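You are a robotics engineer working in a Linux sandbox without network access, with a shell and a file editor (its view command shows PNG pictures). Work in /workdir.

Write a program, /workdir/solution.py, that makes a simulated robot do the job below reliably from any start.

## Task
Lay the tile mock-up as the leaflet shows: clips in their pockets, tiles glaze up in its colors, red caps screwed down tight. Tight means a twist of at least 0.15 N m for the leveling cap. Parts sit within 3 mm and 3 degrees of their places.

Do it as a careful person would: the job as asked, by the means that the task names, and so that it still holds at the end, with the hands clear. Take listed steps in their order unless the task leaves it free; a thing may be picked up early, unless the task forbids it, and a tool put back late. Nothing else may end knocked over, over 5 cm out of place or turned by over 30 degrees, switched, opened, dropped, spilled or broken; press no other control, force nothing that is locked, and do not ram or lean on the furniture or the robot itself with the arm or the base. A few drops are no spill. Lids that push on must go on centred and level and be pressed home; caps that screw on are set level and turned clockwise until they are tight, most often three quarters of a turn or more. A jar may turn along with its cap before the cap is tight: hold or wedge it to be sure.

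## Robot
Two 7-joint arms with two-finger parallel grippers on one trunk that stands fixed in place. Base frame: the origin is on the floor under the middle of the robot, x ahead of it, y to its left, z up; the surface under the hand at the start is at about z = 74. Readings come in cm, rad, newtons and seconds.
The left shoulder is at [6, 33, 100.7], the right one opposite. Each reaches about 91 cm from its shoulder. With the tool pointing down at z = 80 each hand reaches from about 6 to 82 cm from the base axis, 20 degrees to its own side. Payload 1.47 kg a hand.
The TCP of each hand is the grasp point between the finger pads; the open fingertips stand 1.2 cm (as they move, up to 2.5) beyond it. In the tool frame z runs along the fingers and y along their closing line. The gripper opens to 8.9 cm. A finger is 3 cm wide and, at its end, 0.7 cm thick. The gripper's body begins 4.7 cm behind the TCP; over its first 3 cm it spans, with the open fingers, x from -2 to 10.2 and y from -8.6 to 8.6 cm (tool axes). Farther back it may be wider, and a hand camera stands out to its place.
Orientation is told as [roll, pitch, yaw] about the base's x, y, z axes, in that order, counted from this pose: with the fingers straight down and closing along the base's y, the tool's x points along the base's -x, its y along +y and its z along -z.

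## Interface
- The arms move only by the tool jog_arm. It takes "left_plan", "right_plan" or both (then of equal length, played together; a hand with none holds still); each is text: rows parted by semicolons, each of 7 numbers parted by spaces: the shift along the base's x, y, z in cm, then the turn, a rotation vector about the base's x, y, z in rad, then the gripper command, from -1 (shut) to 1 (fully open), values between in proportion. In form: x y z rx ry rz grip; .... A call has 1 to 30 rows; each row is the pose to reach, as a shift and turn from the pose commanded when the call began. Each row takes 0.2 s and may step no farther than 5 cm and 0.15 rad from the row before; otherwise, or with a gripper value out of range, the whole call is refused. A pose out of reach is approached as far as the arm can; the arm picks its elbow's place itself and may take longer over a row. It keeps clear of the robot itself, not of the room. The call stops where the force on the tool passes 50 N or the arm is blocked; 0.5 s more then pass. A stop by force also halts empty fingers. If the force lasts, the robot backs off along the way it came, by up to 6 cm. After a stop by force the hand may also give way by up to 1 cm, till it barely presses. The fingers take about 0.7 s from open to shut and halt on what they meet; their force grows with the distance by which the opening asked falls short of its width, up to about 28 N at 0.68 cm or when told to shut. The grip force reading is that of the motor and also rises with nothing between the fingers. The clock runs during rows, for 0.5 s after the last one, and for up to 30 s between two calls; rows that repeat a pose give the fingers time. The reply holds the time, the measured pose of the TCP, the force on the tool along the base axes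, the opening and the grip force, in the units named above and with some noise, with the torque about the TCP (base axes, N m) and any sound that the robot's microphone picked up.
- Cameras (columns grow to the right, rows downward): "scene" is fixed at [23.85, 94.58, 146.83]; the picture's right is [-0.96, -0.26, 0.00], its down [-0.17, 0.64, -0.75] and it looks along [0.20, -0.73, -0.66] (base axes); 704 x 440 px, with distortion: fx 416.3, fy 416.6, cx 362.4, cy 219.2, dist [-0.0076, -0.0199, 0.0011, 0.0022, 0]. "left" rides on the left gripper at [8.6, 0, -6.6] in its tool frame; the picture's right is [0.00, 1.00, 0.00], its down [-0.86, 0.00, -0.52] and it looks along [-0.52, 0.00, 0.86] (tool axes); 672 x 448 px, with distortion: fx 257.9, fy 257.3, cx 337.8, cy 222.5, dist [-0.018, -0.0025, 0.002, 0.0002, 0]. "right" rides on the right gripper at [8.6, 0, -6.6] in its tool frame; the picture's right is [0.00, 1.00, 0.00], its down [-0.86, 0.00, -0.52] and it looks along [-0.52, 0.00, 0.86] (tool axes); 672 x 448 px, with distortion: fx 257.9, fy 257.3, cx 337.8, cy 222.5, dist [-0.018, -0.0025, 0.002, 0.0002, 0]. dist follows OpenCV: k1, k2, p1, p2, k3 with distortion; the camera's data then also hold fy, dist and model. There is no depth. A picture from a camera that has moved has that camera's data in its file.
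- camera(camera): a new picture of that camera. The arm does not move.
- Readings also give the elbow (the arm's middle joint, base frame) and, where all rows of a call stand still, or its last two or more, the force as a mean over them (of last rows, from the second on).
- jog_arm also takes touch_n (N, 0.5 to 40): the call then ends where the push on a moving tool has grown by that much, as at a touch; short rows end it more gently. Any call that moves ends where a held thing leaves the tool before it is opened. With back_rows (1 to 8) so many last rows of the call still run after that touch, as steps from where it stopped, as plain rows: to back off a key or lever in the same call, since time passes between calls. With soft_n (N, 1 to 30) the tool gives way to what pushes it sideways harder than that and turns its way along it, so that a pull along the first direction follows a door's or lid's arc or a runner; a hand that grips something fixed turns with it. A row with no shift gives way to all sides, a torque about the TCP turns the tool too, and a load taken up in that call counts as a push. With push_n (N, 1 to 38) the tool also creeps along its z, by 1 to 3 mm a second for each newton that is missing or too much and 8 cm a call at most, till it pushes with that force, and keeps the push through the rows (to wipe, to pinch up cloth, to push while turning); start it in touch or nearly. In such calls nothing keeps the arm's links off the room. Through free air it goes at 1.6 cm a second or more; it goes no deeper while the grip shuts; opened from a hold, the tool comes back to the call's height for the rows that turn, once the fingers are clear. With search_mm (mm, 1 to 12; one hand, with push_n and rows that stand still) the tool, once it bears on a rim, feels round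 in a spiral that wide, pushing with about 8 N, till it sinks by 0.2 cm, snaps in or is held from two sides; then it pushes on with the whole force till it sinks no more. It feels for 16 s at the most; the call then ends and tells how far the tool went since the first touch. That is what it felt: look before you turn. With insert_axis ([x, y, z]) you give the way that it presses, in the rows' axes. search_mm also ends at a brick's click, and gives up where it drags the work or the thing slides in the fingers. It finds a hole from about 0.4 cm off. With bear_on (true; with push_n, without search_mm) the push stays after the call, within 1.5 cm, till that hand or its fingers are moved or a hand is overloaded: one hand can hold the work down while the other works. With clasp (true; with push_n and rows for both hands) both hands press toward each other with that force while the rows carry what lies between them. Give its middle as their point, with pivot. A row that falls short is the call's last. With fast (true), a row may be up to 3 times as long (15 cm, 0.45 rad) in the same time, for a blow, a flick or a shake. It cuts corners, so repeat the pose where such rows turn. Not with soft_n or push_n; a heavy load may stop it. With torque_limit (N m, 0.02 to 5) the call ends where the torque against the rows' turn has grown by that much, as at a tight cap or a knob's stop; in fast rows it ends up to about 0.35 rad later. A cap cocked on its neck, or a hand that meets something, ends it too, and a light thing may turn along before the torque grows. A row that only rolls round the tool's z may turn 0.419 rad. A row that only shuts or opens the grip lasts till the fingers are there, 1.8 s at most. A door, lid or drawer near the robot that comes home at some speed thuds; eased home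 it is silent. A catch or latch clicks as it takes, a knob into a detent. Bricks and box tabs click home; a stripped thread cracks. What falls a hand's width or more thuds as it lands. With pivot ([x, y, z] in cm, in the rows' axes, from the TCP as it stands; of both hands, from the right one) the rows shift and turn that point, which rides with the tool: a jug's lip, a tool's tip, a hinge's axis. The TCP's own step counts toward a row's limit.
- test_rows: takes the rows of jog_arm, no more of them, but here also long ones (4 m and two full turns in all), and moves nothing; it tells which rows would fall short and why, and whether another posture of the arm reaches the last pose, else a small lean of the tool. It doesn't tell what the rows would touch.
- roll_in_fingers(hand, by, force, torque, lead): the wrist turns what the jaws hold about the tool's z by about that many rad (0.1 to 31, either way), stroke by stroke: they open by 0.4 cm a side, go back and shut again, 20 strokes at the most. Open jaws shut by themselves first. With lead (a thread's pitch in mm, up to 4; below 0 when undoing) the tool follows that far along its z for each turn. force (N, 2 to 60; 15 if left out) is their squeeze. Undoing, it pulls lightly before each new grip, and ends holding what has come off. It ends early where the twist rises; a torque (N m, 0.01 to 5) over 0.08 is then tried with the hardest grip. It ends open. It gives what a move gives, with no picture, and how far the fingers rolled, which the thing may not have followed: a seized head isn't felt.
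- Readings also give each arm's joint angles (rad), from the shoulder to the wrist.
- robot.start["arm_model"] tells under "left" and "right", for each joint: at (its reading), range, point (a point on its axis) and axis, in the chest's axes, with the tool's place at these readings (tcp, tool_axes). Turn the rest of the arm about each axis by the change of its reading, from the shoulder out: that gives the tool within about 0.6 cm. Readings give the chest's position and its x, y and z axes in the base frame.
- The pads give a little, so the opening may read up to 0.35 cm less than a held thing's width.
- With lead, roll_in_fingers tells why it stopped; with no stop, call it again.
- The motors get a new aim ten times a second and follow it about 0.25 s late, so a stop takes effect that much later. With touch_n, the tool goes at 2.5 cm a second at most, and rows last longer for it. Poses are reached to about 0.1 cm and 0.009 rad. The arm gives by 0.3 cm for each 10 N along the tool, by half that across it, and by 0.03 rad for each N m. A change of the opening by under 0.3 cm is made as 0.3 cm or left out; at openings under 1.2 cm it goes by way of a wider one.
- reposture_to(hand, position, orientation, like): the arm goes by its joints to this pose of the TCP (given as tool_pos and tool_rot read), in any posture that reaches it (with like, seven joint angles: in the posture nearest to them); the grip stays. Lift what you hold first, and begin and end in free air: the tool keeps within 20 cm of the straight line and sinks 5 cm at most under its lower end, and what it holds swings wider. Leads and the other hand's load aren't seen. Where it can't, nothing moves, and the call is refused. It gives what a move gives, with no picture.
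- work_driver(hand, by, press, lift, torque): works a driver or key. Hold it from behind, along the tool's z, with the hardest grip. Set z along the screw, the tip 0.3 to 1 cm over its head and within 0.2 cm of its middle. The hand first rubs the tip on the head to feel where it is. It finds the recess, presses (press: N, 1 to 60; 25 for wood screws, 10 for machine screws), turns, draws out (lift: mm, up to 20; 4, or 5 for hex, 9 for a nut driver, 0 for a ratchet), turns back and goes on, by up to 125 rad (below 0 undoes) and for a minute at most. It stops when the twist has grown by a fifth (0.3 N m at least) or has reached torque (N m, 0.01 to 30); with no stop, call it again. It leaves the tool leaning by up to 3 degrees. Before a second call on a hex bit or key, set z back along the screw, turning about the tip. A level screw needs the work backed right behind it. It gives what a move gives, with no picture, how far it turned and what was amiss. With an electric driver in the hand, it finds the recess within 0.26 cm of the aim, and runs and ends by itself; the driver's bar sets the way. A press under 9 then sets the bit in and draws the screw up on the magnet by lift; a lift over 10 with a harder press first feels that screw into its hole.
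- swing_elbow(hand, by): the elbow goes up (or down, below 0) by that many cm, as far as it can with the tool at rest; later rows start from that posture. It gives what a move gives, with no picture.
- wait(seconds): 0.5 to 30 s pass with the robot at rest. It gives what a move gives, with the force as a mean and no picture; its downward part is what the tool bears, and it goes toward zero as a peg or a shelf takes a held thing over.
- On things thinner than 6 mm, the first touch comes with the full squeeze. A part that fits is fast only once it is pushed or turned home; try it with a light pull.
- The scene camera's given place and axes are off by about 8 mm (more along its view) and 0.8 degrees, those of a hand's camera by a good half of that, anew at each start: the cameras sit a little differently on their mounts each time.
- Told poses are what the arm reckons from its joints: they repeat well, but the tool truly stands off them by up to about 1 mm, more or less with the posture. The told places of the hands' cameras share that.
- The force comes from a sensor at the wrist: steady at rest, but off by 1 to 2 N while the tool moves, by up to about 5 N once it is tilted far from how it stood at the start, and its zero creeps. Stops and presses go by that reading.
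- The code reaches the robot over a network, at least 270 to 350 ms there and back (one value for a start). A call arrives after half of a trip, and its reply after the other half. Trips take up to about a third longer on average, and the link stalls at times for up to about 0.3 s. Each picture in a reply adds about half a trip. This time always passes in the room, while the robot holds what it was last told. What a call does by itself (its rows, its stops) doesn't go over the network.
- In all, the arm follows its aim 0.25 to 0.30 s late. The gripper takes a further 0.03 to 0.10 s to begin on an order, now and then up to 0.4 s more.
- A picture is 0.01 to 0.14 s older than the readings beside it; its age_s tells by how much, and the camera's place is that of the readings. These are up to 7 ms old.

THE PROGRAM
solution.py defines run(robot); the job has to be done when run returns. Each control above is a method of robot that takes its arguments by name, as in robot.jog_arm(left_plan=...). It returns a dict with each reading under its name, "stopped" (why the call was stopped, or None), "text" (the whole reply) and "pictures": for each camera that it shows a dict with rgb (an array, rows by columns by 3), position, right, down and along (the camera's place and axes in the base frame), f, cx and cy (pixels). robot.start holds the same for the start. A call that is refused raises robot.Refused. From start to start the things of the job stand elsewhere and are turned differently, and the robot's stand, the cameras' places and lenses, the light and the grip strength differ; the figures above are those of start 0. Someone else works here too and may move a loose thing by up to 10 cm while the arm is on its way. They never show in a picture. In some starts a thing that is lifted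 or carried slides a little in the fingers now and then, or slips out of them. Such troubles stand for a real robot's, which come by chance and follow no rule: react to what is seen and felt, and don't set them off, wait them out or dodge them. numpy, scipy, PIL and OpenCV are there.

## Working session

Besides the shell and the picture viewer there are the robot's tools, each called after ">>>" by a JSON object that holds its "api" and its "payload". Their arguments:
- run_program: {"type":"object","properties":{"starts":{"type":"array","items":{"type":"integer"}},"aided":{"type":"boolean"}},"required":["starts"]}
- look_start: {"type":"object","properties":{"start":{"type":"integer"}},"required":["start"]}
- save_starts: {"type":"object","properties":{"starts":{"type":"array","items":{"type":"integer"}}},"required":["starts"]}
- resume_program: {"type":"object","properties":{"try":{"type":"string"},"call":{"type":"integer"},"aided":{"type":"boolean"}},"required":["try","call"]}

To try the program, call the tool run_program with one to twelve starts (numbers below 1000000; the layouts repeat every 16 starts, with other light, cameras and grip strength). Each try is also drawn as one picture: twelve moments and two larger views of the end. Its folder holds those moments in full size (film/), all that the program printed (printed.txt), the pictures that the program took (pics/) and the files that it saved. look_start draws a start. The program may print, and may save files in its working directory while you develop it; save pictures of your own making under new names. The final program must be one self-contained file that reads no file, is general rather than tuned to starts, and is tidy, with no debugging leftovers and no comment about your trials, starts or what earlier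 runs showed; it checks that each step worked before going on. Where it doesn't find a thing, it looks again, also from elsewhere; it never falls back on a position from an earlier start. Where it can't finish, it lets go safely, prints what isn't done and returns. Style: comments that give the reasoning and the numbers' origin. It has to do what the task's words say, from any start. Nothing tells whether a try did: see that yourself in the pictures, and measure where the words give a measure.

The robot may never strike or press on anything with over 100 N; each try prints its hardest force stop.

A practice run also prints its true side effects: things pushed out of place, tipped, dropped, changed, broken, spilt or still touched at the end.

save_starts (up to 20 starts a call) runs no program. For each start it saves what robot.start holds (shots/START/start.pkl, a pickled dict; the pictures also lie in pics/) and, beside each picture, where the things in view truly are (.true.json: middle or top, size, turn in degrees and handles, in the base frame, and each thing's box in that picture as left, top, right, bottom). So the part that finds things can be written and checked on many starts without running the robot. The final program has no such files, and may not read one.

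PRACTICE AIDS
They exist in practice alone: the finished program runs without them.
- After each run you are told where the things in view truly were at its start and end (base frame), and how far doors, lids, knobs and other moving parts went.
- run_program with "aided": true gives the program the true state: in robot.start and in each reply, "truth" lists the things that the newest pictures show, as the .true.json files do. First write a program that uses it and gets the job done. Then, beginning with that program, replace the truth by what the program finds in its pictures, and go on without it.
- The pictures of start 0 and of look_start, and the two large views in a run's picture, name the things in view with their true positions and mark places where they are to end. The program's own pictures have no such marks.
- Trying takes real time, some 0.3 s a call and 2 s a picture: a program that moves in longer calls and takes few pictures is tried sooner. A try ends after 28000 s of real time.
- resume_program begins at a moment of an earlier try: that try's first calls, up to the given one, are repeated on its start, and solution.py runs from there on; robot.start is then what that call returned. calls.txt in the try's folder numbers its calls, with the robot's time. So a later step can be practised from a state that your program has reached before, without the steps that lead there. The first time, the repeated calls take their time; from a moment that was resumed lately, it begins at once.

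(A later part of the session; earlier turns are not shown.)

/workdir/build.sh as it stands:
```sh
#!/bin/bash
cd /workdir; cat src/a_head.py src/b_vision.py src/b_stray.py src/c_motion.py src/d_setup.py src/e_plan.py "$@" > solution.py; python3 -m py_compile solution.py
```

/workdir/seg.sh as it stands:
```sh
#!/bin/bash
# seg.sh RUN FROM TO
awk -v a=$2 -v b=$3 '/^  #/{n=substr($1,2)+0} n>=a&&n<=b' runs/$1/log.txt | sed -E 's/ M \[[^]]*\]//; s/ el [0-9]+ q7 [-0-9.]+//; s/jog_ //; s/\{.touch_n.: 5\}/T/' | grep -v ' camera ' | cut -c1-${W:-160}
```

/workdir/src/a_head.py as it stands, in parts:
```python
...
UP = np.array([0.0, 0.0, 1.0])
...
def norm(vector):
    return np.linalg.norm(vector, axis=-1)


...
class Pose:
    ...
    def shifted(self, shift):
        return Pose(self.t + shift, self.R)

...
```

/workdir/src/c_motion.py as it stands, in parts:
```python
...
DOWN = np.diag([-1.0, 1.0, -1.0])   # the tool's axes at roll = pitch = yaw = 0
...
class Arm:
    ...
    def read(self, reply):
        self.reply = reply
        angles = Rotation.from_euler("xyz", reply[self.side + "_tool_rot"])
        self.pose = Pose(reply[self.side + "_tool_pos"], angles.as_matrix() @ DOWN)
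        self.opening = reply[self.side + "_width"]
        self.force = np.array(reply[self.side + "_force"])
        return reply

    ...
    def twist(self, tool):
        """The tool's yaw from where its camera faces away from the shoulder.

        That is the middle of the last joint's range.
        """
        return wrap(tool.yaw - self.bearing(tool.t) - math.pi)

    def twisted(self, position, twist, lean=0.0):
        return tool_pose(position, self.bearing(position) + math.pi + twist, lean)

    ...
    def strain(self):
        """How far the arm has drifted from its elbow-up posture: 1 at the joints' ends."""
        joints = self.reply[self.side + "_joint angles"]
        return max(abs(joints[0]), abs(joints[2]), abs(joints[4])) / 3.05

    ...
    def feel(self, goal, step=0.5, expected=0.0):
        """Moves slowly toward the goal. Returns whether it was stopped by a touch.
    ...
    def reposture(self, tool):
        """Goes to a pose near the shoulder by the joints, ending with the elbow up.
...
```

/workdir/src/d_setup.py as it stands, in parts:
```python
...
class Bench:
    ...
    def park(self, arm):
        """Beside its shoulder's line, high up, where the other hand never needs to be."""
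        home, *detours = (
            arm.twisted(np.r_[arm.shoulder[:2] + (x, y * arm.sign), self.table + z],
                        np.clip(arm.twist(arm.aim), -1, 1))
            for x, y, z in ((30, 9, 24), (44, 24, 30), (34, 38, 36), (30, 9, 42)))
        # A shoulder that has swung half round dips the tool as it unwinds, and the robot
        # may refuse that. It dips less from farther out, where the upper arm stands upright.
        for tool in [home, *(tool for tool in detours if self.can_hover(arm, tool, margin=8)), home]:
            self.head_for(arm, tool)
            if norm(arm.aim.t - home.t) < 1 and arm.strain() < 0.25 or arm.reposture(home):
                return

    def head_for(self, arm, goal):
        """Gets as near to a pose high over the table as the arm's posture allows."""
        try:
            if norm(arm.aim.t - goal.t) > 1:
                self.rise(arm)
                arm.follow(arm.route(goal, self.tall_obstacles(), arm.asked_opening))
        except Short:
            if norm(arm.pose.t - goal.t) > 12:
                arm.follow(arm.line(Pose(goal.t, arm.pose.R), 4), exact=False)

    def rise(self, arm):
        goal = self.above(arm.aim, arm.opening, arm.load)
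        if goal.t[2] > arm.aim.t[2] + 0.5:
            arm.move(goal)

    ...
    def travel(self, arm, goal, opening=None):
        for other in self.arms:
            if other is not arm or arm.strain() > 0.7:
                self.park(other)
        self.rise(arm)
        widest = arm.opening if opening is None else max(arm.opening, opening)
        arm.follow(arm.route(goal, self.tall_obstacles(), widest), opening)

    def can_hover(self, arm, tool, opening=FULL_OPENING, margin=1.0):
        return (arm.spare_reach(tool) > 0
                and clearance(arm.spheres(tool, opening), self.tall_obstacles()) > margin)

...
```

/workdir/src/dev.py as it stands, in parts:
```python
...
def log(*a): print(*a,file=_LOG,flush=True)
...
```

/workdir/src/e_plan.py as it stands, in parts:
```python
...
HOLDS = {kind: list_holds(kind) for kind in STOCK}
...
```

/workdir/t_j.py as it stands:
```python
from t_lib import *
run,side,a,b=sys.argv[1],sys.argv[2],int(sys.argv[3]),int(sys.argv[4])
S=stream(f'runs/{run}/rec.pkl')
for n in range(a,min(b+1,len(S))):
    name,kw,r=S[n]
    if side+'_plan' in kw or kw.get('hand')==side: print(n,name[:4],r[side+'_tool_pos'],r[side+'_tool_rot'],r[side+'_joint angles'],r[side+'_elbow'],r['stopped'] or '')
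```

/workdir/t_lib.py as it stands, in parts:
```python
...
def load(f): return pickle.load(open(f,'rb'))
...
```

```bash
cd /workdir && cat > t_x.py <<'E'
import pickle,glob,re,numpy as np
for d in sorted(glob.glob('runs/025_*')):
    F=open(d+'/rec.pkl','rb');prev=None;n=-1
    while True:
        try: name,kw,r=pickle.load(F)
        except EOFError: break
        n+=1
        if name=='reposture_to':
            s=kw['hand'];q=np.round(prev[s+'_joint angles'],1)
            print(d[-2:],n,s[0],'w',prev[s+'_width'],'F',prev[s+'_gripper_force'],q,'dt %.1f'%(r['clock']-prev['clock']),r['text'].split('\n')[-1][:60] if 'chest' not in r['text'].split('\n')[-1] else '')
        if 'left_width' in r: prev=r
E
python3 t_x.py; grep -c "slipped" runs/025_*/log.txt; python3 - <<'E'
import pickle
F=open('/workdir/runs/028_start29/rec.pkl','rb')
for n in range(5):
    name,kw,r=pickle.load(F);print(r['right_joint angles'],r['right_elbow'])
E
```

```text
18 68 r w 8.88 F 0.1 [ 2.   0.8 -2.4  2.5  0.5  1.3 -0.5] dt 4.0 
18 147 l w 8.88 F 0.1 [ 0.7 -0.8 -0.8  2.5 -0.6  1.4  1.6] dt 3.0 
18 297 r w 8.07 F 0.0 [-2.3  1.   2.3  2.5 -0.7  1.5  1.2] dt 4.0 
19 31 r w 0.0 F 19.9 [ 0.7 -0.8 -0.8  2.5 -0.6  1.4 -0.2] dt 3.0 
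20 30 r w 0.0 F 22.9 [ 0.7 -0.8 -0.8  2.5 -0.6  1.4 -0.3] dt 2.1 
20 179 r w 1.19 F 0.0 [-2.3  0.9  2.3  2.5 -0.6  1.4 -0.2] dt 3.9 
22 90 l w 1.2 F 0.1 [-0.8 -0.6  0.5  2.5  0.3  1.2 -1.3] dt 1.7 
22 205 r w 7.24 F 28.1 [ 1.4 -1.6 -0.9  2.4 -1.   2.1  1.5] dt 3.0 
22 231 r w 8.09 F 0.0 [-0.8 -0.6  0.4  2.5  0.3  1.2  0.3] dt 1.6 
24 30 r w 0.0 F 21.8 [ 0.7 -0.8 -0.8  2.5 -0.5  1.4 -0.2] dt 2.2 
24 256 l w 5.84 F 0.1 [ 0.8 -1.  -0.9  2.5 -0.7  1.5 -0.3] dt 2.4 
24 309 l w 8.88 F 0.0 [-2.2  1.1  2.2  2.4 -0.8  1.6 -0.3] dt 5.0 
25 2 r w 8.88 F 0.0 [-0.8 -0.6  0.4  2.5  0.3  1.2  0.8] dt 1.6 
25 31 r w 0.0 F 19.3 [-0.9 -0.6  0.5  2.5  0.3  1.3 -1.3] dt 1.7 
25 232 r w 8.07 F 0.0 [ 0.7 -0.8 -0.8  2.5 -0.6  1.4  1. ] dt 2.1 
26 31 r w 0.0 F 19.5 [ 0.7 -0.8 -0.8  2.5 -0.6  1.4 -0.1] dt 2.1 
26 171 l w 5.84 F 0.1 [ 0.7 -0.9 -0.8  2.5 -0.6  1.4 -0.4] dt 2.2 
27 31 r w 0.0 F 22.9 [ 0.7 -0.8 -0.8  2.5 -0.6  1.4 -0.1] dt 2.1 
28 56 r w 8.84 F 0.1 [ 2.   0.8 -2.5  2.5  0.5  1.3 -0.5] dt 4.0 
28 147 r w 1.2 F 0.0 [-2.4  0.9  2.4  2.5 -0.6  1.4 -0.5] dt 4.4 
28 155 l w 8.88 F 0.0 [ 0.9 -1.  -0.9  2.5 -0.7  1.5  1.6] dt 2.3 
31 68 r w 8.88 F 0.0 [ 0.8 -0.9 -0.8  2.5 -0.6  1.4 -0.2] dt 2.2 
31 89 r w 1.2 F 0.1 [-2.5  0.8  2.4  2.5 -0.5  1.3 -0.3] dt 3.9 
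31 105 l w 1.2 F 0.0 [-2.3  0.9  2.3  2.5 -0.6  1.4 -0.3] dt 3.9 
t7 159 r w 8.07 F 0.0 [ 0.7 -0.8 -0.8  2.5 -0.6  1.4  1. ] dt 2.1 
runs/025_start18/log.txt:3
runs/025_start19/log.txt:0
runs/025_start20/log.txt:1
runs/025_start22/log.txt:0
runs/025_start24/log.txt:1
runs/025_start25/log.txt:0
runs/025_start26/log.txt:0
runs/025_start27/log.txt:0
runs/025_start28/log.txt:3
runs/025_start29/log.txt:0
runs/025_start31/log.txt:0
runs/025_start7/log.txt:1
[2.145, 0.682, -2.56, 2.501, 0.374, 1.253, -0.559] [0.2, -18.8, 126.19]
[1.864, -0.119, -2.314, 1.728, -0.089, 1.34, -0.145] [11.7, -38.61, 129.41]
[1.737, -0.145, -2.513, 1.511, -0.091, 1.513, -0.143] [10.42, -40.81, 129.1]
[1.977, 0.627, -2.604, 1.93, 0.304, 1.761, -0.576] [3.11, -19.52, 127.11]
[2.037, 0.723, -2.475, 2.484, 0.431, 1.293, -0.618] [1.59, -16.99, 125.4]
```

```bash
cd /workdir && python3 - <<'E'
from ed import sub
s=open('src/d_setup.py').read()
a=s.index("        home, *detours = (");b=s.index("    def head_for(")
s=s[:a]+'''        home, *wider = (arm.twisted(np.r_[arm.shoulder[:2] + (x, y * arm.sign), self.table + z],
                                    np.clip(arm.twist(arm.aim), -1, 1))
                        for x, y, z in ((30, 9, 24), (41, 22, 30), (28, 37, 30)))
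        self.head_for(arm, home)
        if norm(arm.aim.t - home.t) < 1 and arm.strain() < 0.25 or arm.reposture(home):
            return
        # The robot may refuse to swing a load far. Farther out, where the upper arm stands
        # upright, the shoulder unwinds with the tool all but at rest.
        for tool in wider:
            if self.can_hover(arm, tool, margin=5):
                self.head_for(arm, tool)
                if arm.reposture(tool):
                    break
        self.head_for(arm, home)

'''+s[b:]
open('src/d_setup.py','w').write(s)
E
cat > src/x_e6.py <<'E'
def experiment(job):
    b=job.bench;arm=b.arms[1]
    if arm.opening>0.2:
        arm.load=HOLDS['clip'][0];arm.asked_opening=0
        b.park(arm);log(arm.reply['right_joint angles'])
    else:
        for arm in b.arms: arm.asked_opening=0
        for arm in b.arms[::-1]:
            s=arm.sign
            for p,tw in ((b.board((0,8.25,0)),0),(b.board((0,8.25,0)),1.5),(b.board((7.75*s,-8.25,0)),0),(b.board((-7.75*s,2.75,0)),0),((57,-45,74.2),0) if s<0 else ((52,39,74.2),0),((38,-22,74.2),0) if s<0 else((60,34,74.2),0)):
                t=arm.twisted(np.array(p)+2.43*UP,tw)
                b.travel(arm,t.shifted(6*UP),0.0);arm.feel(t.shifted(-1*UP),.3);log('TOUCH',arm.side,arm.pose.t,arm.reply[arm.side+'_joint angles']);b.rise(arm)
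    raise KeyboardInterrupt
_r2=run
def run(robot):
    try: _r2(robot)
    except KeyboardInterrupt: pass
E
python3 embed.py runs/025_start28/state0.pkl && ./build.sh src/f_job.py src/dev.py src/x_job.py src/x_state.py src/x_e6.py
```

```text
(no output)
```

>>> {"api": "resume_program", "payload": {"try": "025_start29", "call": 56}}

```text
start 29: the program ran to its end; ended at 147 s after 6 calls; force stops 0; side effects: tm clip1 is still touched; picture: runs/030_start29/film.png
truly, at the start (base frame, cm): mock-up board middle [55.1, 9.5, 74.9], turned -87.0 degrees; half tile middle [89.4, -22.5, 74.5], turned -56.0 degrees; wall tile middle [80.3, 50.2, 74.5], turned -79.0 degrees; half tile middle [49.1, -28.7, 74.5], turned -153.0 degrees; wall tile middle [67.1, 35.9, 74.5], turned -18.0 degrees; wall tile middle [49.8, 42.8, 74.5], turned 4.0 degrees; half tile middle [74.3, -17.5, 74.5], turned -31.0 degrees; wall tile middle [47.4, 32.1, 74.5], turned -1.0 degrees; half tile middle [62.8, -15.5, 74.5], turned 152.0 degrees; wall tile middle [77.7, 6.6, 74.5], turned 80.0 degrees; wall tile middle [53.7, 58.1, 74.5], turned 41.0 degrees; leveling clip middle [62.9, -29.2, 75.9], turned 169.0 degrees; leveling clip middle [77.7, -41.5, 75.9], turned -175.0 degrees; leveling clip middle [49.8, -36.5, 75.9], turned 59.0 degrees; leveling clip middle [77.2, -9.2, 75.9], turned 163.0 degrees; leveling cap middle [49.4, -18.6, 75.3], turned 44.0 degrees
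truly, at the end (base frame, cm): mock-up board middle [55.1, 9.5, 74.9], turned -87.0 degrees; half tile middle [89.4, -22.5, 74.5], turned -56.0 degrees; wall tile middle [80.3, 50.2, 74.5], turned -79.0 degrees; half tile middle [49.1, -28.7, 74.5], turned -153.0 degrees; wall tile middle [67.1, 35.9, 74.5], turned -18.0 degrees; wall tile middle [49.8, 42.8, 74.5], turned 4.0 degrees; half tile middle [74.3, -17.5, 74.5], turned -31.0 degrees; wall tile middle [47.4, 32.1, 74.5], turned -1.0 degrees; half tile middle [62.8, -15.5, 74.5], turned 152.0 degrees; wall tile middle [77.7, 6.6, 74.5], turned 80.0 degrees; wall tile middle [53.7, 58.1, 74.5], turned 41.0 degrees; leveling clip middle [62.9, -29.2, 75.9], turned 169.0 degrees; leveling clip middle [35.8, -42.0, 96.0], turned 175.0 degrees; leveling clip middle [49.8, -36.5, 75.9], turned 59.0 degrees; leveling clip middle [77.2, -9.2, 75.9], turned 163.0 degrees; leveling cap middle [49.4, -18.6, 75.3], turned 44.0 degrees
```

>>> {"api": "resume_program", "payload": {"try": "025_start28", "call": 26}}

```text
start 28: the program ran to its end; ended at 205 s after 51 calls; force stops 0; side effects: none; picture: runs/031_start28/film.png
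truly, at the start (base frame, cm): mock-up board middle [59.3, 1.9, 74.9], turned 91.0 degrees; half tile middle [65.5, -36.4, 74.5], turned -49.0 degrees; wall tile middle [60.8, 46.9, 74.5], turned 78.0 degrees; half tile middle [47.7, -45.7, 74.5], turned 109.0 degrees; wall tile middle [50.6, 25.2, 74.5], turned 4.0 degrees; wall tile middle [42.3, 32.9, 74.5], turned -1.0 degrees; half tile middle [47.9, -24.3, 74.5], turned 72.0 degrees; wall tile middle [38.3, 6.6, 74.5], turned -79.0 degrees; half tile middle [77.9, -41.0, 74.5], turned -45.0 degrees; wall tile middle [69.4, 26.1, 74.5], turned 10.0 degrees; wall tile middle [43.9, 50.6, 74.5], turned -73.0 degrees; leveling clip middle [65.6, -50.9, 75.9], turned 82.0 degrees; leveling clip middle [71.3, -26.9, 75.9], turned -148.0 degrees; leveling clip middle [41.1, -33.0, 75.9], turned 112.0 degrees; leveling clip middle [79.6, -29.3, 75.9], turned -19.0 degrees; leveling cap middle [39.4, -6.0, 75.3], turned -35.0 degrees
truly, at the end (base frame, cm): mock-up board middle [59.3, 1.9, 74.9], turned 91.0 degrees; wall tile middle [60.8, 46.9, 74.5], turned 78.0 degrees; half tile middle [47.7, -45.7, 74.5], turned 109.0 degrees; wall tile middle [50.6, 25.2, 74.5], turned 4.0 degrees; wall tile middle [42.3, 32.9, 74.5], turned -1.0 degrees; half tile middle [47.9, -24.3, 74.5], turned 72.0 degrees; wall tile middle [38.3, 6.6, 74.5], turned -79.0 degrees; wall tile middle [69.4, 26.1, 74.5], turned 10.0 degrees; wall tile middle [43.9, 50.6, 74.5], turned -73.0 degrees; leveling clip middle [41.1, -33.0, 75.9], turned 112.0 degrees; leveling cap middle [39.4, -6.0, 75.3], turned -35.0 degrees; leveling cap middle [56.2, -21.3, 75.3], turned -64.0 degrees; leveling cap middle [64.2, -21.7, 75.3], turned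 -99.0 degrees; tile mock-up leaflet middle [84.1, -0.4, 87.3], turned -90.0 degrees
```

```bash
cd /workdir; cut -c1-130 runs/030_start29/log.txt; grep -E "TOUCH|SETB|Error" runs/031_start28/log.txt
```

```text
REFUSED reposture_to {'hand': 'right', 'position': [35.9967, -42.0106, 98.31099156386573], 'like': [-0.2914567944778671, -0.56, 0,
  #1 142s jog_ r  [47.06, -55.0, 104.4] [0.002, 0.0, 2.856] F [0.4, 0.4, 0.4] M [-0.05, 0.04, 0.0] w 0.32 el 130 q7 -0.243  
REFUSED reposture_to {'hand': 'right', 'position': [46.9967, -55.0106, 104.31099156386573], 'like': [-0.492485765871925, -0.56, 0,
  #2 144s jog_ r  [34.07, -69.99, 104.37] [0.003, -0.004, 2.428] F [0.6, 0.2, 0.0] M [-0.04, 0.08, 0.0] w 0.32 el 130 q7 -0.236  
REFUSED reposture_to {'hand': 'right', 'position': [33.9967, -70.0106, 104.31099156386573], 'like': [-0.9229848998677983, -0.56, 0
  #3 147s jog_ r  [36.0, -41.94, 98.38] [0.003, -0.003, 3.054] F [0.2, 0.2, 0.1] M [-0.04, 0.03, 0.0] w 0.32 el 125 q7 -0.62  
[2.026, 0.733, -2.473, 2.477, 0.438, 1.307, -0.62]
TOUCH right [50.49  1.85 78.12] [1.325, 0.726, -0.763, 1.813, 0.646, 0.862, -0.414]
TOUCH right [50.58  1.95 78.14] [1.105, 0.632, -0.496, 1.813, 0.393, 0.799, -1.752]
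TOUCH right [67.27 -5.29 78.18] [0.853, 1.058, -0.733, 1.185, 0.698, 1.136, -0.319]
TOUCH right [55.85  9.83 78.18] [1.15, 0.991, -0.686, 1.285, 0.635, 1.089, -0.314]
TOUCH right [ 56.95 -45.07  76.71] [0.623, 0.747, -0.932, 1.977, 0.817, 0.841, -0.539]
TOUCH right [ 37.95 -21.93  76.56] [1.843, 0.267, -1.405, 2.693, 0.6, 0.482, -0.433]
TOUCH left [50.55  2.04 77.84] [0.478, 0.508, 0.14, 1.941, -0.112, 0.7, 0.077]
TOUCH left [50.49  1.82 77.84] [0.675, 0.504, -0.07, 1.944, 0.058, 0.688, 1.459]
TOUCH left [66.78 10.19 77.84] [0.295, 0.829, 0.091, 1.381, -0.089, 0.932, 0.051]
TOUCH left [56.34 -5.56 77.81] [0.517, 0.785, 0.18, 1.471, -0.162, 0.901, 0.093]
TOUCH left [52.04 38.91 76.43] [-0.031, 0.34, -0.093, 2.265, 0.061, 0.539, -0.047]
TOUCH left [59.99 34.   76.41] [0.023, 0.527, -0.044, 1.953, 0.038, 0.663, -0.023]
```

```bash
cd /workdir
cat > src/x_e6.py <<'E'
def experiment(job):
    b=job.bench;arm=b.arms[1]
    arm.load=HOLDS['clip'][0];arm.asked_opening=0
    def rp(tool,like):
        try: arm.read(arm.robot.reposture_to(hand='right',position=tool.t.tolist(),like=list(map(float,like)),orientation=Rotation.from_matrix(tool.R @ DOWN).as_euler("xyz").tolist()));arm.aim=arm.pose
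        except arm.robot.Refused as e: log('no',e)
        log('Q',np.round(like,2),'->',arm.reply['right_joint angles'])
    Q=lambda:np.array(arm.reply['right_joint angles'])
    tool=arm.twisted(np.r_[47,-55,104.3],0.2);b.head_for(arm,tool);log(Q())
    nat=np.array([-.49,0,0,1.75,0,1.3,-.2])
    for k in (.6,.4,.5,1): rp(tool,Q()+k*(nat-Q()))
    raise KeyboardInterrupt
_r2=run
def run(robot):
    try: _r2(robot)
    except KeyboardInterrupt: pass
E
./build.sh src/f_job.py src/dev.py src/x_job.py src/x_state.py src/x_e6.py
```

```text
(no output)
```

>>> {"api": "resume_program", "payload": {"try": "025_start29", "call": 56}}

```text
start 29: the program ran to its end; ended at 143 s after 5 calls; force stops 0; side effects: tm clip1 is still touched; picture: runs/032_start29/film.png
truly, at the start (base frame, cm): mock-up board middle [55.1, 9.5, 74.9], turned -87.0 degrees; half tile middle [89.4, -22.5, 74.5], turned -56.0 degrees; wall tile middle [80.3, 50.2, 74.5], turned -79.0 degrees; half tile middle [49.1, -28.7, 74.5], turned -153.0 degrees; wall tile middle [67.1, 35.9, 74.5], turned -18.0 degrees; wall tile middle [49.8, 42.8, 74.5], turned 4.0 degrees; half tile middle [74.3, -17.5, 74.5], turned -31.0 degrees; wall tile middle [47.4, 32.1, 74.5], turned -1.0 degrees; half tile middle [62.8, -15.5, 74.5], turned 152.0 degrees; wall tile middle [77.7, 6.6, 74.5], turned 80.0 degrees; wall tile middle [53.7, 58.1, 74.5], turned 41.0 degrees; leveling clip middle [62.9, -29.2, 75.9], turned 169.0 degrees; leveling clip middle [77.7, -41.5, 75.9], turned -175.0 degrees; leveling clip middle [49.8, -36.5, 75.9], turned 59.0 degrees; leveling clip middle [77.2, -9.2, 75.9], turned 163.0 degrees; leveling cap middle [49.4, -18.6, 75.3], turned 44.0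 degrees
truly, at the end (base frame, cm): mock-up board middle [55.1, 9.5, 74.9], turned -87.0 degrees; half tile middle [89.4, -22.5, 74.5], turned -56.0 degrees; wall tile middle [80.3, 50.2, 74.5], turned -79.0 degrees; half tile middle [49.1, -28.7, 74.5], turned -153.0 degrees; wall tile middle [67.1, 35.9, 74.5], turned -18.0 degrees; wall tile middle [49.8, 42.8, 74.5], turned 4.0 degrees; half tile middle [74.3, -17.5, 74.5], turned -31.0 degrees; wall tile middle [47.4, 32.1, 74.5], turned -1.0 degrees; half tile middle [62.8, -15.5, 74.5], turned 152.0 degrees; wall tile middle [77.7, 6.6, 74.5], turned 80.0 degrees; wall tile middle [53.7, 58.1, 74.5], turned 41.0 degrees; leveling clip middle [62.9, -29.2, 75.9], turned 169.0 degrees; leveling clip middle [46.8, -54.9, 101.8], turned 163.0 degrees; leveling clip middle [49.8, -36.5, 75.9], turned 59.0 degrees; leveling clip middle [77.2, -9.2, 75.9], turned 163.0 degrees; leveling cap middle [49.4, -18.6, 75.3], turned 44.0 degrees
```

```bash
cd /workdir; grep -v REFUSED runs/032_start29/log.txt | cut -c1-130
```

```text
  #1 141s jog_ r  [47.05, -54.99, 104.35] [0.0, -0.002, 2.849] F [0.0, 0.1, 0.1] M [-0.03, 0.0, -0.01] w 0.32 el 130 q7 -0.237  
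[ 1.85   0.065 -2.367  1.873  0.047  1.318 -0.237]
no it found no way there; nothing moved
Q [ 0.45  0.03 -0.95  1.8   0.02  1.31 -0.21] -> [1.85, 0.065, -2.367, 1.873, 0.047, 1.318, -0.237]
no it found no way there; nothing moved
Q [ 0.91  0.04 -1.42  1.82  0.03  1.31 -0.22] -> [1.85, 0.065, -2.367, 1.873, 0.047, 1.318, -0.237]
no it found no way there; nothing moved
Q [ 0.68  0.03 -1.18  1.81  0.02  1.31 -0.22] -> [1.85, 0.065, -2.367, 1.873, 0.047, 1.318, -0.237]
no it found no way there; nothing moved
Q [-0.49  0.    0.    1.75  0.    1.3  -0.2 ] -> [1.85, 0.065, -2.367, 1.873, 0.047, 1.318, -0.237]
```

```bash
cd /workdir && python3 t_j.py 025_start29 right 26 56 | cut -c1-170; python3 t_j.py 025_start27 left 255 292 | cut -c1-170 | awk 'NR%2==0 || NR>8'
```

```text
26 jog_ [48.0, 1.37, 77.8] [-0.004, -0.004, -1.51] [1.227, 0.599, -0.59, 1.916, 0.466, 0.771, -1.257] [15.5, -14.98, 122.4] stopped in row 27 (right hand): the force on t
27 jog_ [48.0, 1.36, 77.8] [-0.005, -0.004, -1.51] [1.225, 0.599, -0.586, 1.916, 0.464, 0.77, -1.257] [15.6, -15.11, 122.4] stopped in row 2 (right hand): the force on th
28 jog_ [47.93, 1.32, 82.28] [-0.004, -0.004, -1.51] [1.251, 0.508, -0.627, 1.908, 0.387, 0.853, -1.208] [14.62, -16.9, 124.22] 
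30 jog_ [35.92, -42.0, 97.87] [0.005, 0.004, -2.491] [0.656, -0.812, -0.75, 2.487, -0.536, 1.34, -0.436] [-6.58, -47.21, 123.71] 
36 jog_ [50.99, -33.08, 101.98] [0.004, 0.646, 3.138] [0.51, -0.543, -0.522, 2.592, -0.611, 0.435, 0.45] [-2.51, -40.8, 128.1] 
38 jog_ [35.97, -42.06, 98.03] [0.001, 0.001, 2.852] [0.431, -0.688, -0.595, 2.494, -0.384, 1.265, 0.36] [-6.59, -42.0, 126.11] 
42 jog_ [38.95, -33.03, 95.99] [0.001, 0.201, -3.14] [0.553, -0.733, -0.497, 2.669, -0.431, 0.977, 0.349] [-6.51, -43.61, 125.6] 
44 jog_ [35.95, -42.06, 97.92] [0.002, 0.002, 2.848] [0.429, -0.688, -0.595, 2.498, -0.384, 1.262, 0.361] [-6.61, -41.99, 126.1] 
48 jog_ [50.1, -24.07, 99.95] [0.007, 0.002, -0.737] [1.553, -0.311, -1.229, 2.035, -0.307, 1.223, -1.958] [10.79, -40.41, 129.11] 
50 jog_ [77.28, -41.55, 82.75] [0.002, 0.246, -3.082] [2.621, -0.939, -2.539, 1.264, -0.567, 0.853, 0.089] [30.23, -43.41, 114.49] 
52 jog_ [77.29, -41.58, 78.3] [0.003, 0.246, -3.056] [2.623, -1.014, -2.55, 1.267, -0.611, 0.785, 0.08] [31.1, -43.9, 112.52] 
53 jog_ [77.29, -41.58, 78.31] [0.003, 0.246, -3.056] [2.623, -1.014, -2.55, 1.267, -0.611, 0.784, 0.08] [31.1, -43.9, 112.52] 
55 jog_ [77.3, -41.57, 84.34] [0.005, 0.249, -3.055] [2.611, -0.922, -2.519, 1.255, -0.56, 0.88, 0.054] [29.91, -43.49, 115.01] 
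56 jog_ [35.95, -42.06, 97.91] [0.001, 0.005, 3.056] [2.145, 0.682, -2.56, 2.501, 0.374, 1.253, -0.559] [0.2, -18.78, 126.21] 
256 jog_ [75.77, 59.77, 76.87] [0.005, 0.545, 2.379] [-0.925, 1.438, 1.093, 0.866, -0.641, 1.018, -1.121] [27.4, 53.7, 102.21] 
259 jog_ [61.79, 30.5, 82.83] [0.002, 0.536, -1.571] [-0.075, 0.588, 0.372, 1.716, -0.798, 1.173, 2.262] [26.39, 32.61, 122.42] 
262 jog_ [61.85, 30.51, 76.87] [0.002, 0.538, -1.56] [-0.066, 0.703, 0.353, 1.71, -0.867, 1.101, 2.349] [28.79, 32.71, 119.92] 
264 jog_ [61.8, 34.16, 81.97] [-0.002, -0.004, -1.566] [-0.525, 0.548, 0.569, 1.841, -0.374, 0.864, 1.801] [23.9, 40.09, 123.39] 
266 jog_ [61.77, 34.38, 76.4] [-0.002, -0.005, -1.566] [-0.482, 0.646, 0.503, 1.855, -0.429, 0.752, 1.831] [26.11, 40.61, 121.3] 
267 jog_ [61.76, 34.27, 76.47] [0.0, -0.005, -1.567] [-0.48, 0.644, 0.503, 1.857, -0.429, 0.75, 1.831] [26.0, 40.59, 121.39] 
269 jog_ [61.71, 34.36, 82.44] [-0.002, -0.005, -1.566] [-0.539, 0.538, 0.579, 1.843, -0.368, 0.873, 1.794] [23.59, 40.2, 123.61] 
270 jog_ [40.7, 14.32, 82.43] [-0.004, -0.01, 2.164] [-1.063, 0.272, 1.543, 2.482, -0.442, 0.71, -0.152] [14.5, 37.5, 128.89] 
271 jog_ [36.49, 10.21, 82.46] [-0.002, -0.014, 1.604] [-1.021, 0.375, 1.644, 2.515, -0.585, 0.752, -0.456] [15.91, 39.09, 128.1] 
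273 jog_ [36.13, 10.22, 82.49] [-0.002, -0.014, 1.606] [-1.04, 0.379, 1.669, 2.525, -0.585, 0.754, -0.447] [15.7, 39.31, 128.1] 
274 jog_ [36.1, 10.24, 79.2] [-0.002, -0.014, 1.606] [-0.806, 0.351, 1.403, 2.541, -0.625, 0.644, -0.424] [17.3, 37.29, 127.9] 
275 jog_ [36.34, 10.26, 78.74] [0.0, -0.014, 1.606] [-0.759, 0.361, 1.347, 2.534, -0.642, 0.634, -0.415] [17.8, 37.21, 127.7] 
277 jog_ [36.34, 10.27, 78.74] [-0.002, -0.014, 1.606] [-0.759, 0.36, 1.349, 2.534, -0.642, 0.634, -0.415] [17.81, 37.1, 127.7] 
278 jog_ [36.43, 10.2, 82.16] [-0.003, -0.012, 1.605] [-1.014, 0.354, 1.634, 2.524, -0.565, 0.73, -0.468] [15.71, 38.61, 128.29] 
280 jog_ [44.39, 18.23, 86.93] [-0.002, 0.094, 0.969] [-1.236, 0.705, 1.66, 2.334, -0.728, 1.035, -1.285] [17.12, 48.9, 123.3] 
282 jog_ [44.34, 18.27, 86.95] [0.0, 0.093, 2.775] [-1.587, 0.279, 1.955, 2.478, -0.4, 0.716, 0.298] [10.78, 39.2, 129.41] 
284 jog_ [44.36, 18.22, 86.97] [0.002, 0.094, -1.712] [-1.723, 0.066, 2.135, 2.379, -0.199, 0.834, 1.981] [10.5, 32.79, 130.11] 
286 jog_ [50.6, -6.98, 82.19] [-0.002, -0.01, 2.351] [-2.018, -0.656, 2.655, 1.628, 0.356, 0.956, -0.278] [17.5, 14.6, 121.1] 
288 jog_ [50.48, -7.02, 77.44] [0.0, -0.009, 2.353] [-2.021, -0.738, 2.669, 1.648, 0.412, 0.866, -0.307] [18.18, 13.2, 119.2] 
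289 jog_ [50.5, -7.03, 77.49] [0.0, -0.009, 2.353] [-2.019, -0.738, 2.669, 1.648, 0.412, 0.866, -0.307] [18.18, 13.2, 119.2] 
291 jog_ [50.5, -6.99, 83.56] [0.0, -0.009, 2.353] [-2.002, -0.635, 2.635, 1.625, 0.353, 0.981, -0.272] [17.11, 14.9, 121.51] 
292 jog_ [35.89, 42.0, 97.94] [-0.002, -0.012, -2.908] [-2.55, 0.752, 2.433, 2.478, -0.476, 1.325, 0.396] [-6.31, 45.42, 124.82] 
```

```bash
cd /workdir && python3 t_j.py 025_start22 right 192 210 | cut -c1-170; ./seg.sh 025_start22 196 207 | grep -v "^  #" | cut -c1-170
```

```text
194 jog_ [51.04, -33.0, 102.02] [-0.002, 0.649, 3.138] [0.459, -0.531, -0.475, 2.599, -0.55, 0.412, 0.403] [-2.59, -39.91, 128.29] 
196 jog_ [61.76, -35.83, 81.76] [0.001, 0.555, -2.107] [1.895, -0.871, -2.019, 2.061, -0.438, 0.529, -1.025] [18.09, -54.09, 117.79] 
198 jog_ [61.84, -35.94, 76.36] [0.0, 0.553, -2.101] [1.977, -0.958, -2.14, 2.04, -0.504, 0.443, -1.033] [20.23, -54.8, 115.2] 
199 jog_ [61.85, -35.99, 76.4] [0.001, 0.553, -2.101] [1.976, -0.956, -2.14, 2.04, -0.506, 0.442, -1.033] [20.1, -54.81, 115.29] 
201 jog_ [61.82, -36.0, 82.3] [0.001, 0.552, -2.103] [1.885, -0.874, -2.002, 2.051, -0.45, 0.552, -1.016] [17.9, -54.19, 117.81] 
202 jog_ [57.82, 14.48, 82.29] [0.005, 0.555, -2.864] [3.061, -1.489, -1.609, 1.587, -2.021, 1.363, 1.295] [35.49, -30.1, 102.92] 
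203 jog_ [57.83, 14.47, 82.28] [0.004, 0.553, -2.866] [3.06, -1.487, -1.609, 1.587, -2.019, 1.361, 1.295] [35.49, -30.1, 102.92] 
204 jog_ [35.96, -42.09, 98.02] [0.0, -0.002, 2.379] [1.424, -1.602, -0.869, 2.375, -1.044, 2.059, 1.543] [5.7, -62.71, 103.19] 
205 repo [36.06, -42.06, 97.96] [0.002, -0.003, 2.383] [-0.286, -0.548, -0.005, 2.506, -0.003, 1.187, 0.469] [-4.3, -29.99, 128.48] 
206 jog_ [56.77, 26.16, 82.27] [0.0, 0.548, -3.11] [0.796, 1.136, 0.375, 0.871, -0.948, 0.988, 1.349] [24.7, -11.19, 108.59] 
208 jog_ [56.93, 26.31, 82.34] [0.007, 0.583, -3.1] [0.806, 1.131, 0.354, 0.885, -0.974, 0.969, 1.372] [24.5, -11.1, 108.71] 
209 jog_ [56.97, 26.32, 79.53] [0.007, 0.583, -3.1] [0.813, 1.176, 0.333, 0.876, -0.984, 0.932, 1.396] [24.62, -10.78, 107.42] 
210 jog_ [56.67, 26.29, 78.37] [0.005, 0.585, -3.1] [0.817, 1.187, 0.325, 0.89, -0.991, 0.915, 1.417] [24.61, -10.71, 107.11] 
   seen or(61.75 -36.03 74.02 y149.4 t0.0) s0.92; op8.8 lift0.00 c0.11
SETBACK Short right arm falls short of [56.8 26.2 82.4] in set_tile aim_at go_over travel follow
   board (59.76 14.82 75.45 y-88.1 t0.0) [-0.16 -0.14  0.03] r[ 0.   0.  -0.1] sh0.87 n282/324
   aimed lift0.00
```

```bash
cd /workdir && cat > t_x.py <<'E'
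import pickle,glob,re,numpy as np
A=[]
for d in sorted(glob.glob('runs/025_*')):
    F=open(d+'/rec.pkl','rb');prev=None;n=-1
    while True:
        try: name,kw,r=pickle.load(F)
        except EOFError: break
        n+=1
        if name=='camera':
            s=kw['camera'];q=np.abs(prev[s+'_joint angles']);A.append((q[0],q[2],q[4],s=='left'))
        if 'left_width' in r: prev=r
A=np.array(A);print(len(A))
for t in(1.2,1.5,1.8,2.1,2.4): print(t,(A[:,:3]>t).mean(0).round(3),(A[:,:3].max(1)>t).mean().round(3),'left',(A[A[:,3]>0,:3].max(1)>t).mean().round(3))
E
python3 t_x.py
```

```text
1437
1.2 [0.073 0.034 0.   ] 0.083 left 0.061
1.5 [0.038 0.025 0.   ] 0.044 left 0.04
1.8 [0.02  0.017 0.   ] 0.023 left 0.023
2.1 [0.008 0.011 0.   ] 0.013 left 0.014
2.4 [0.006 0.005 0.   ] 0.009 left 0.01
```

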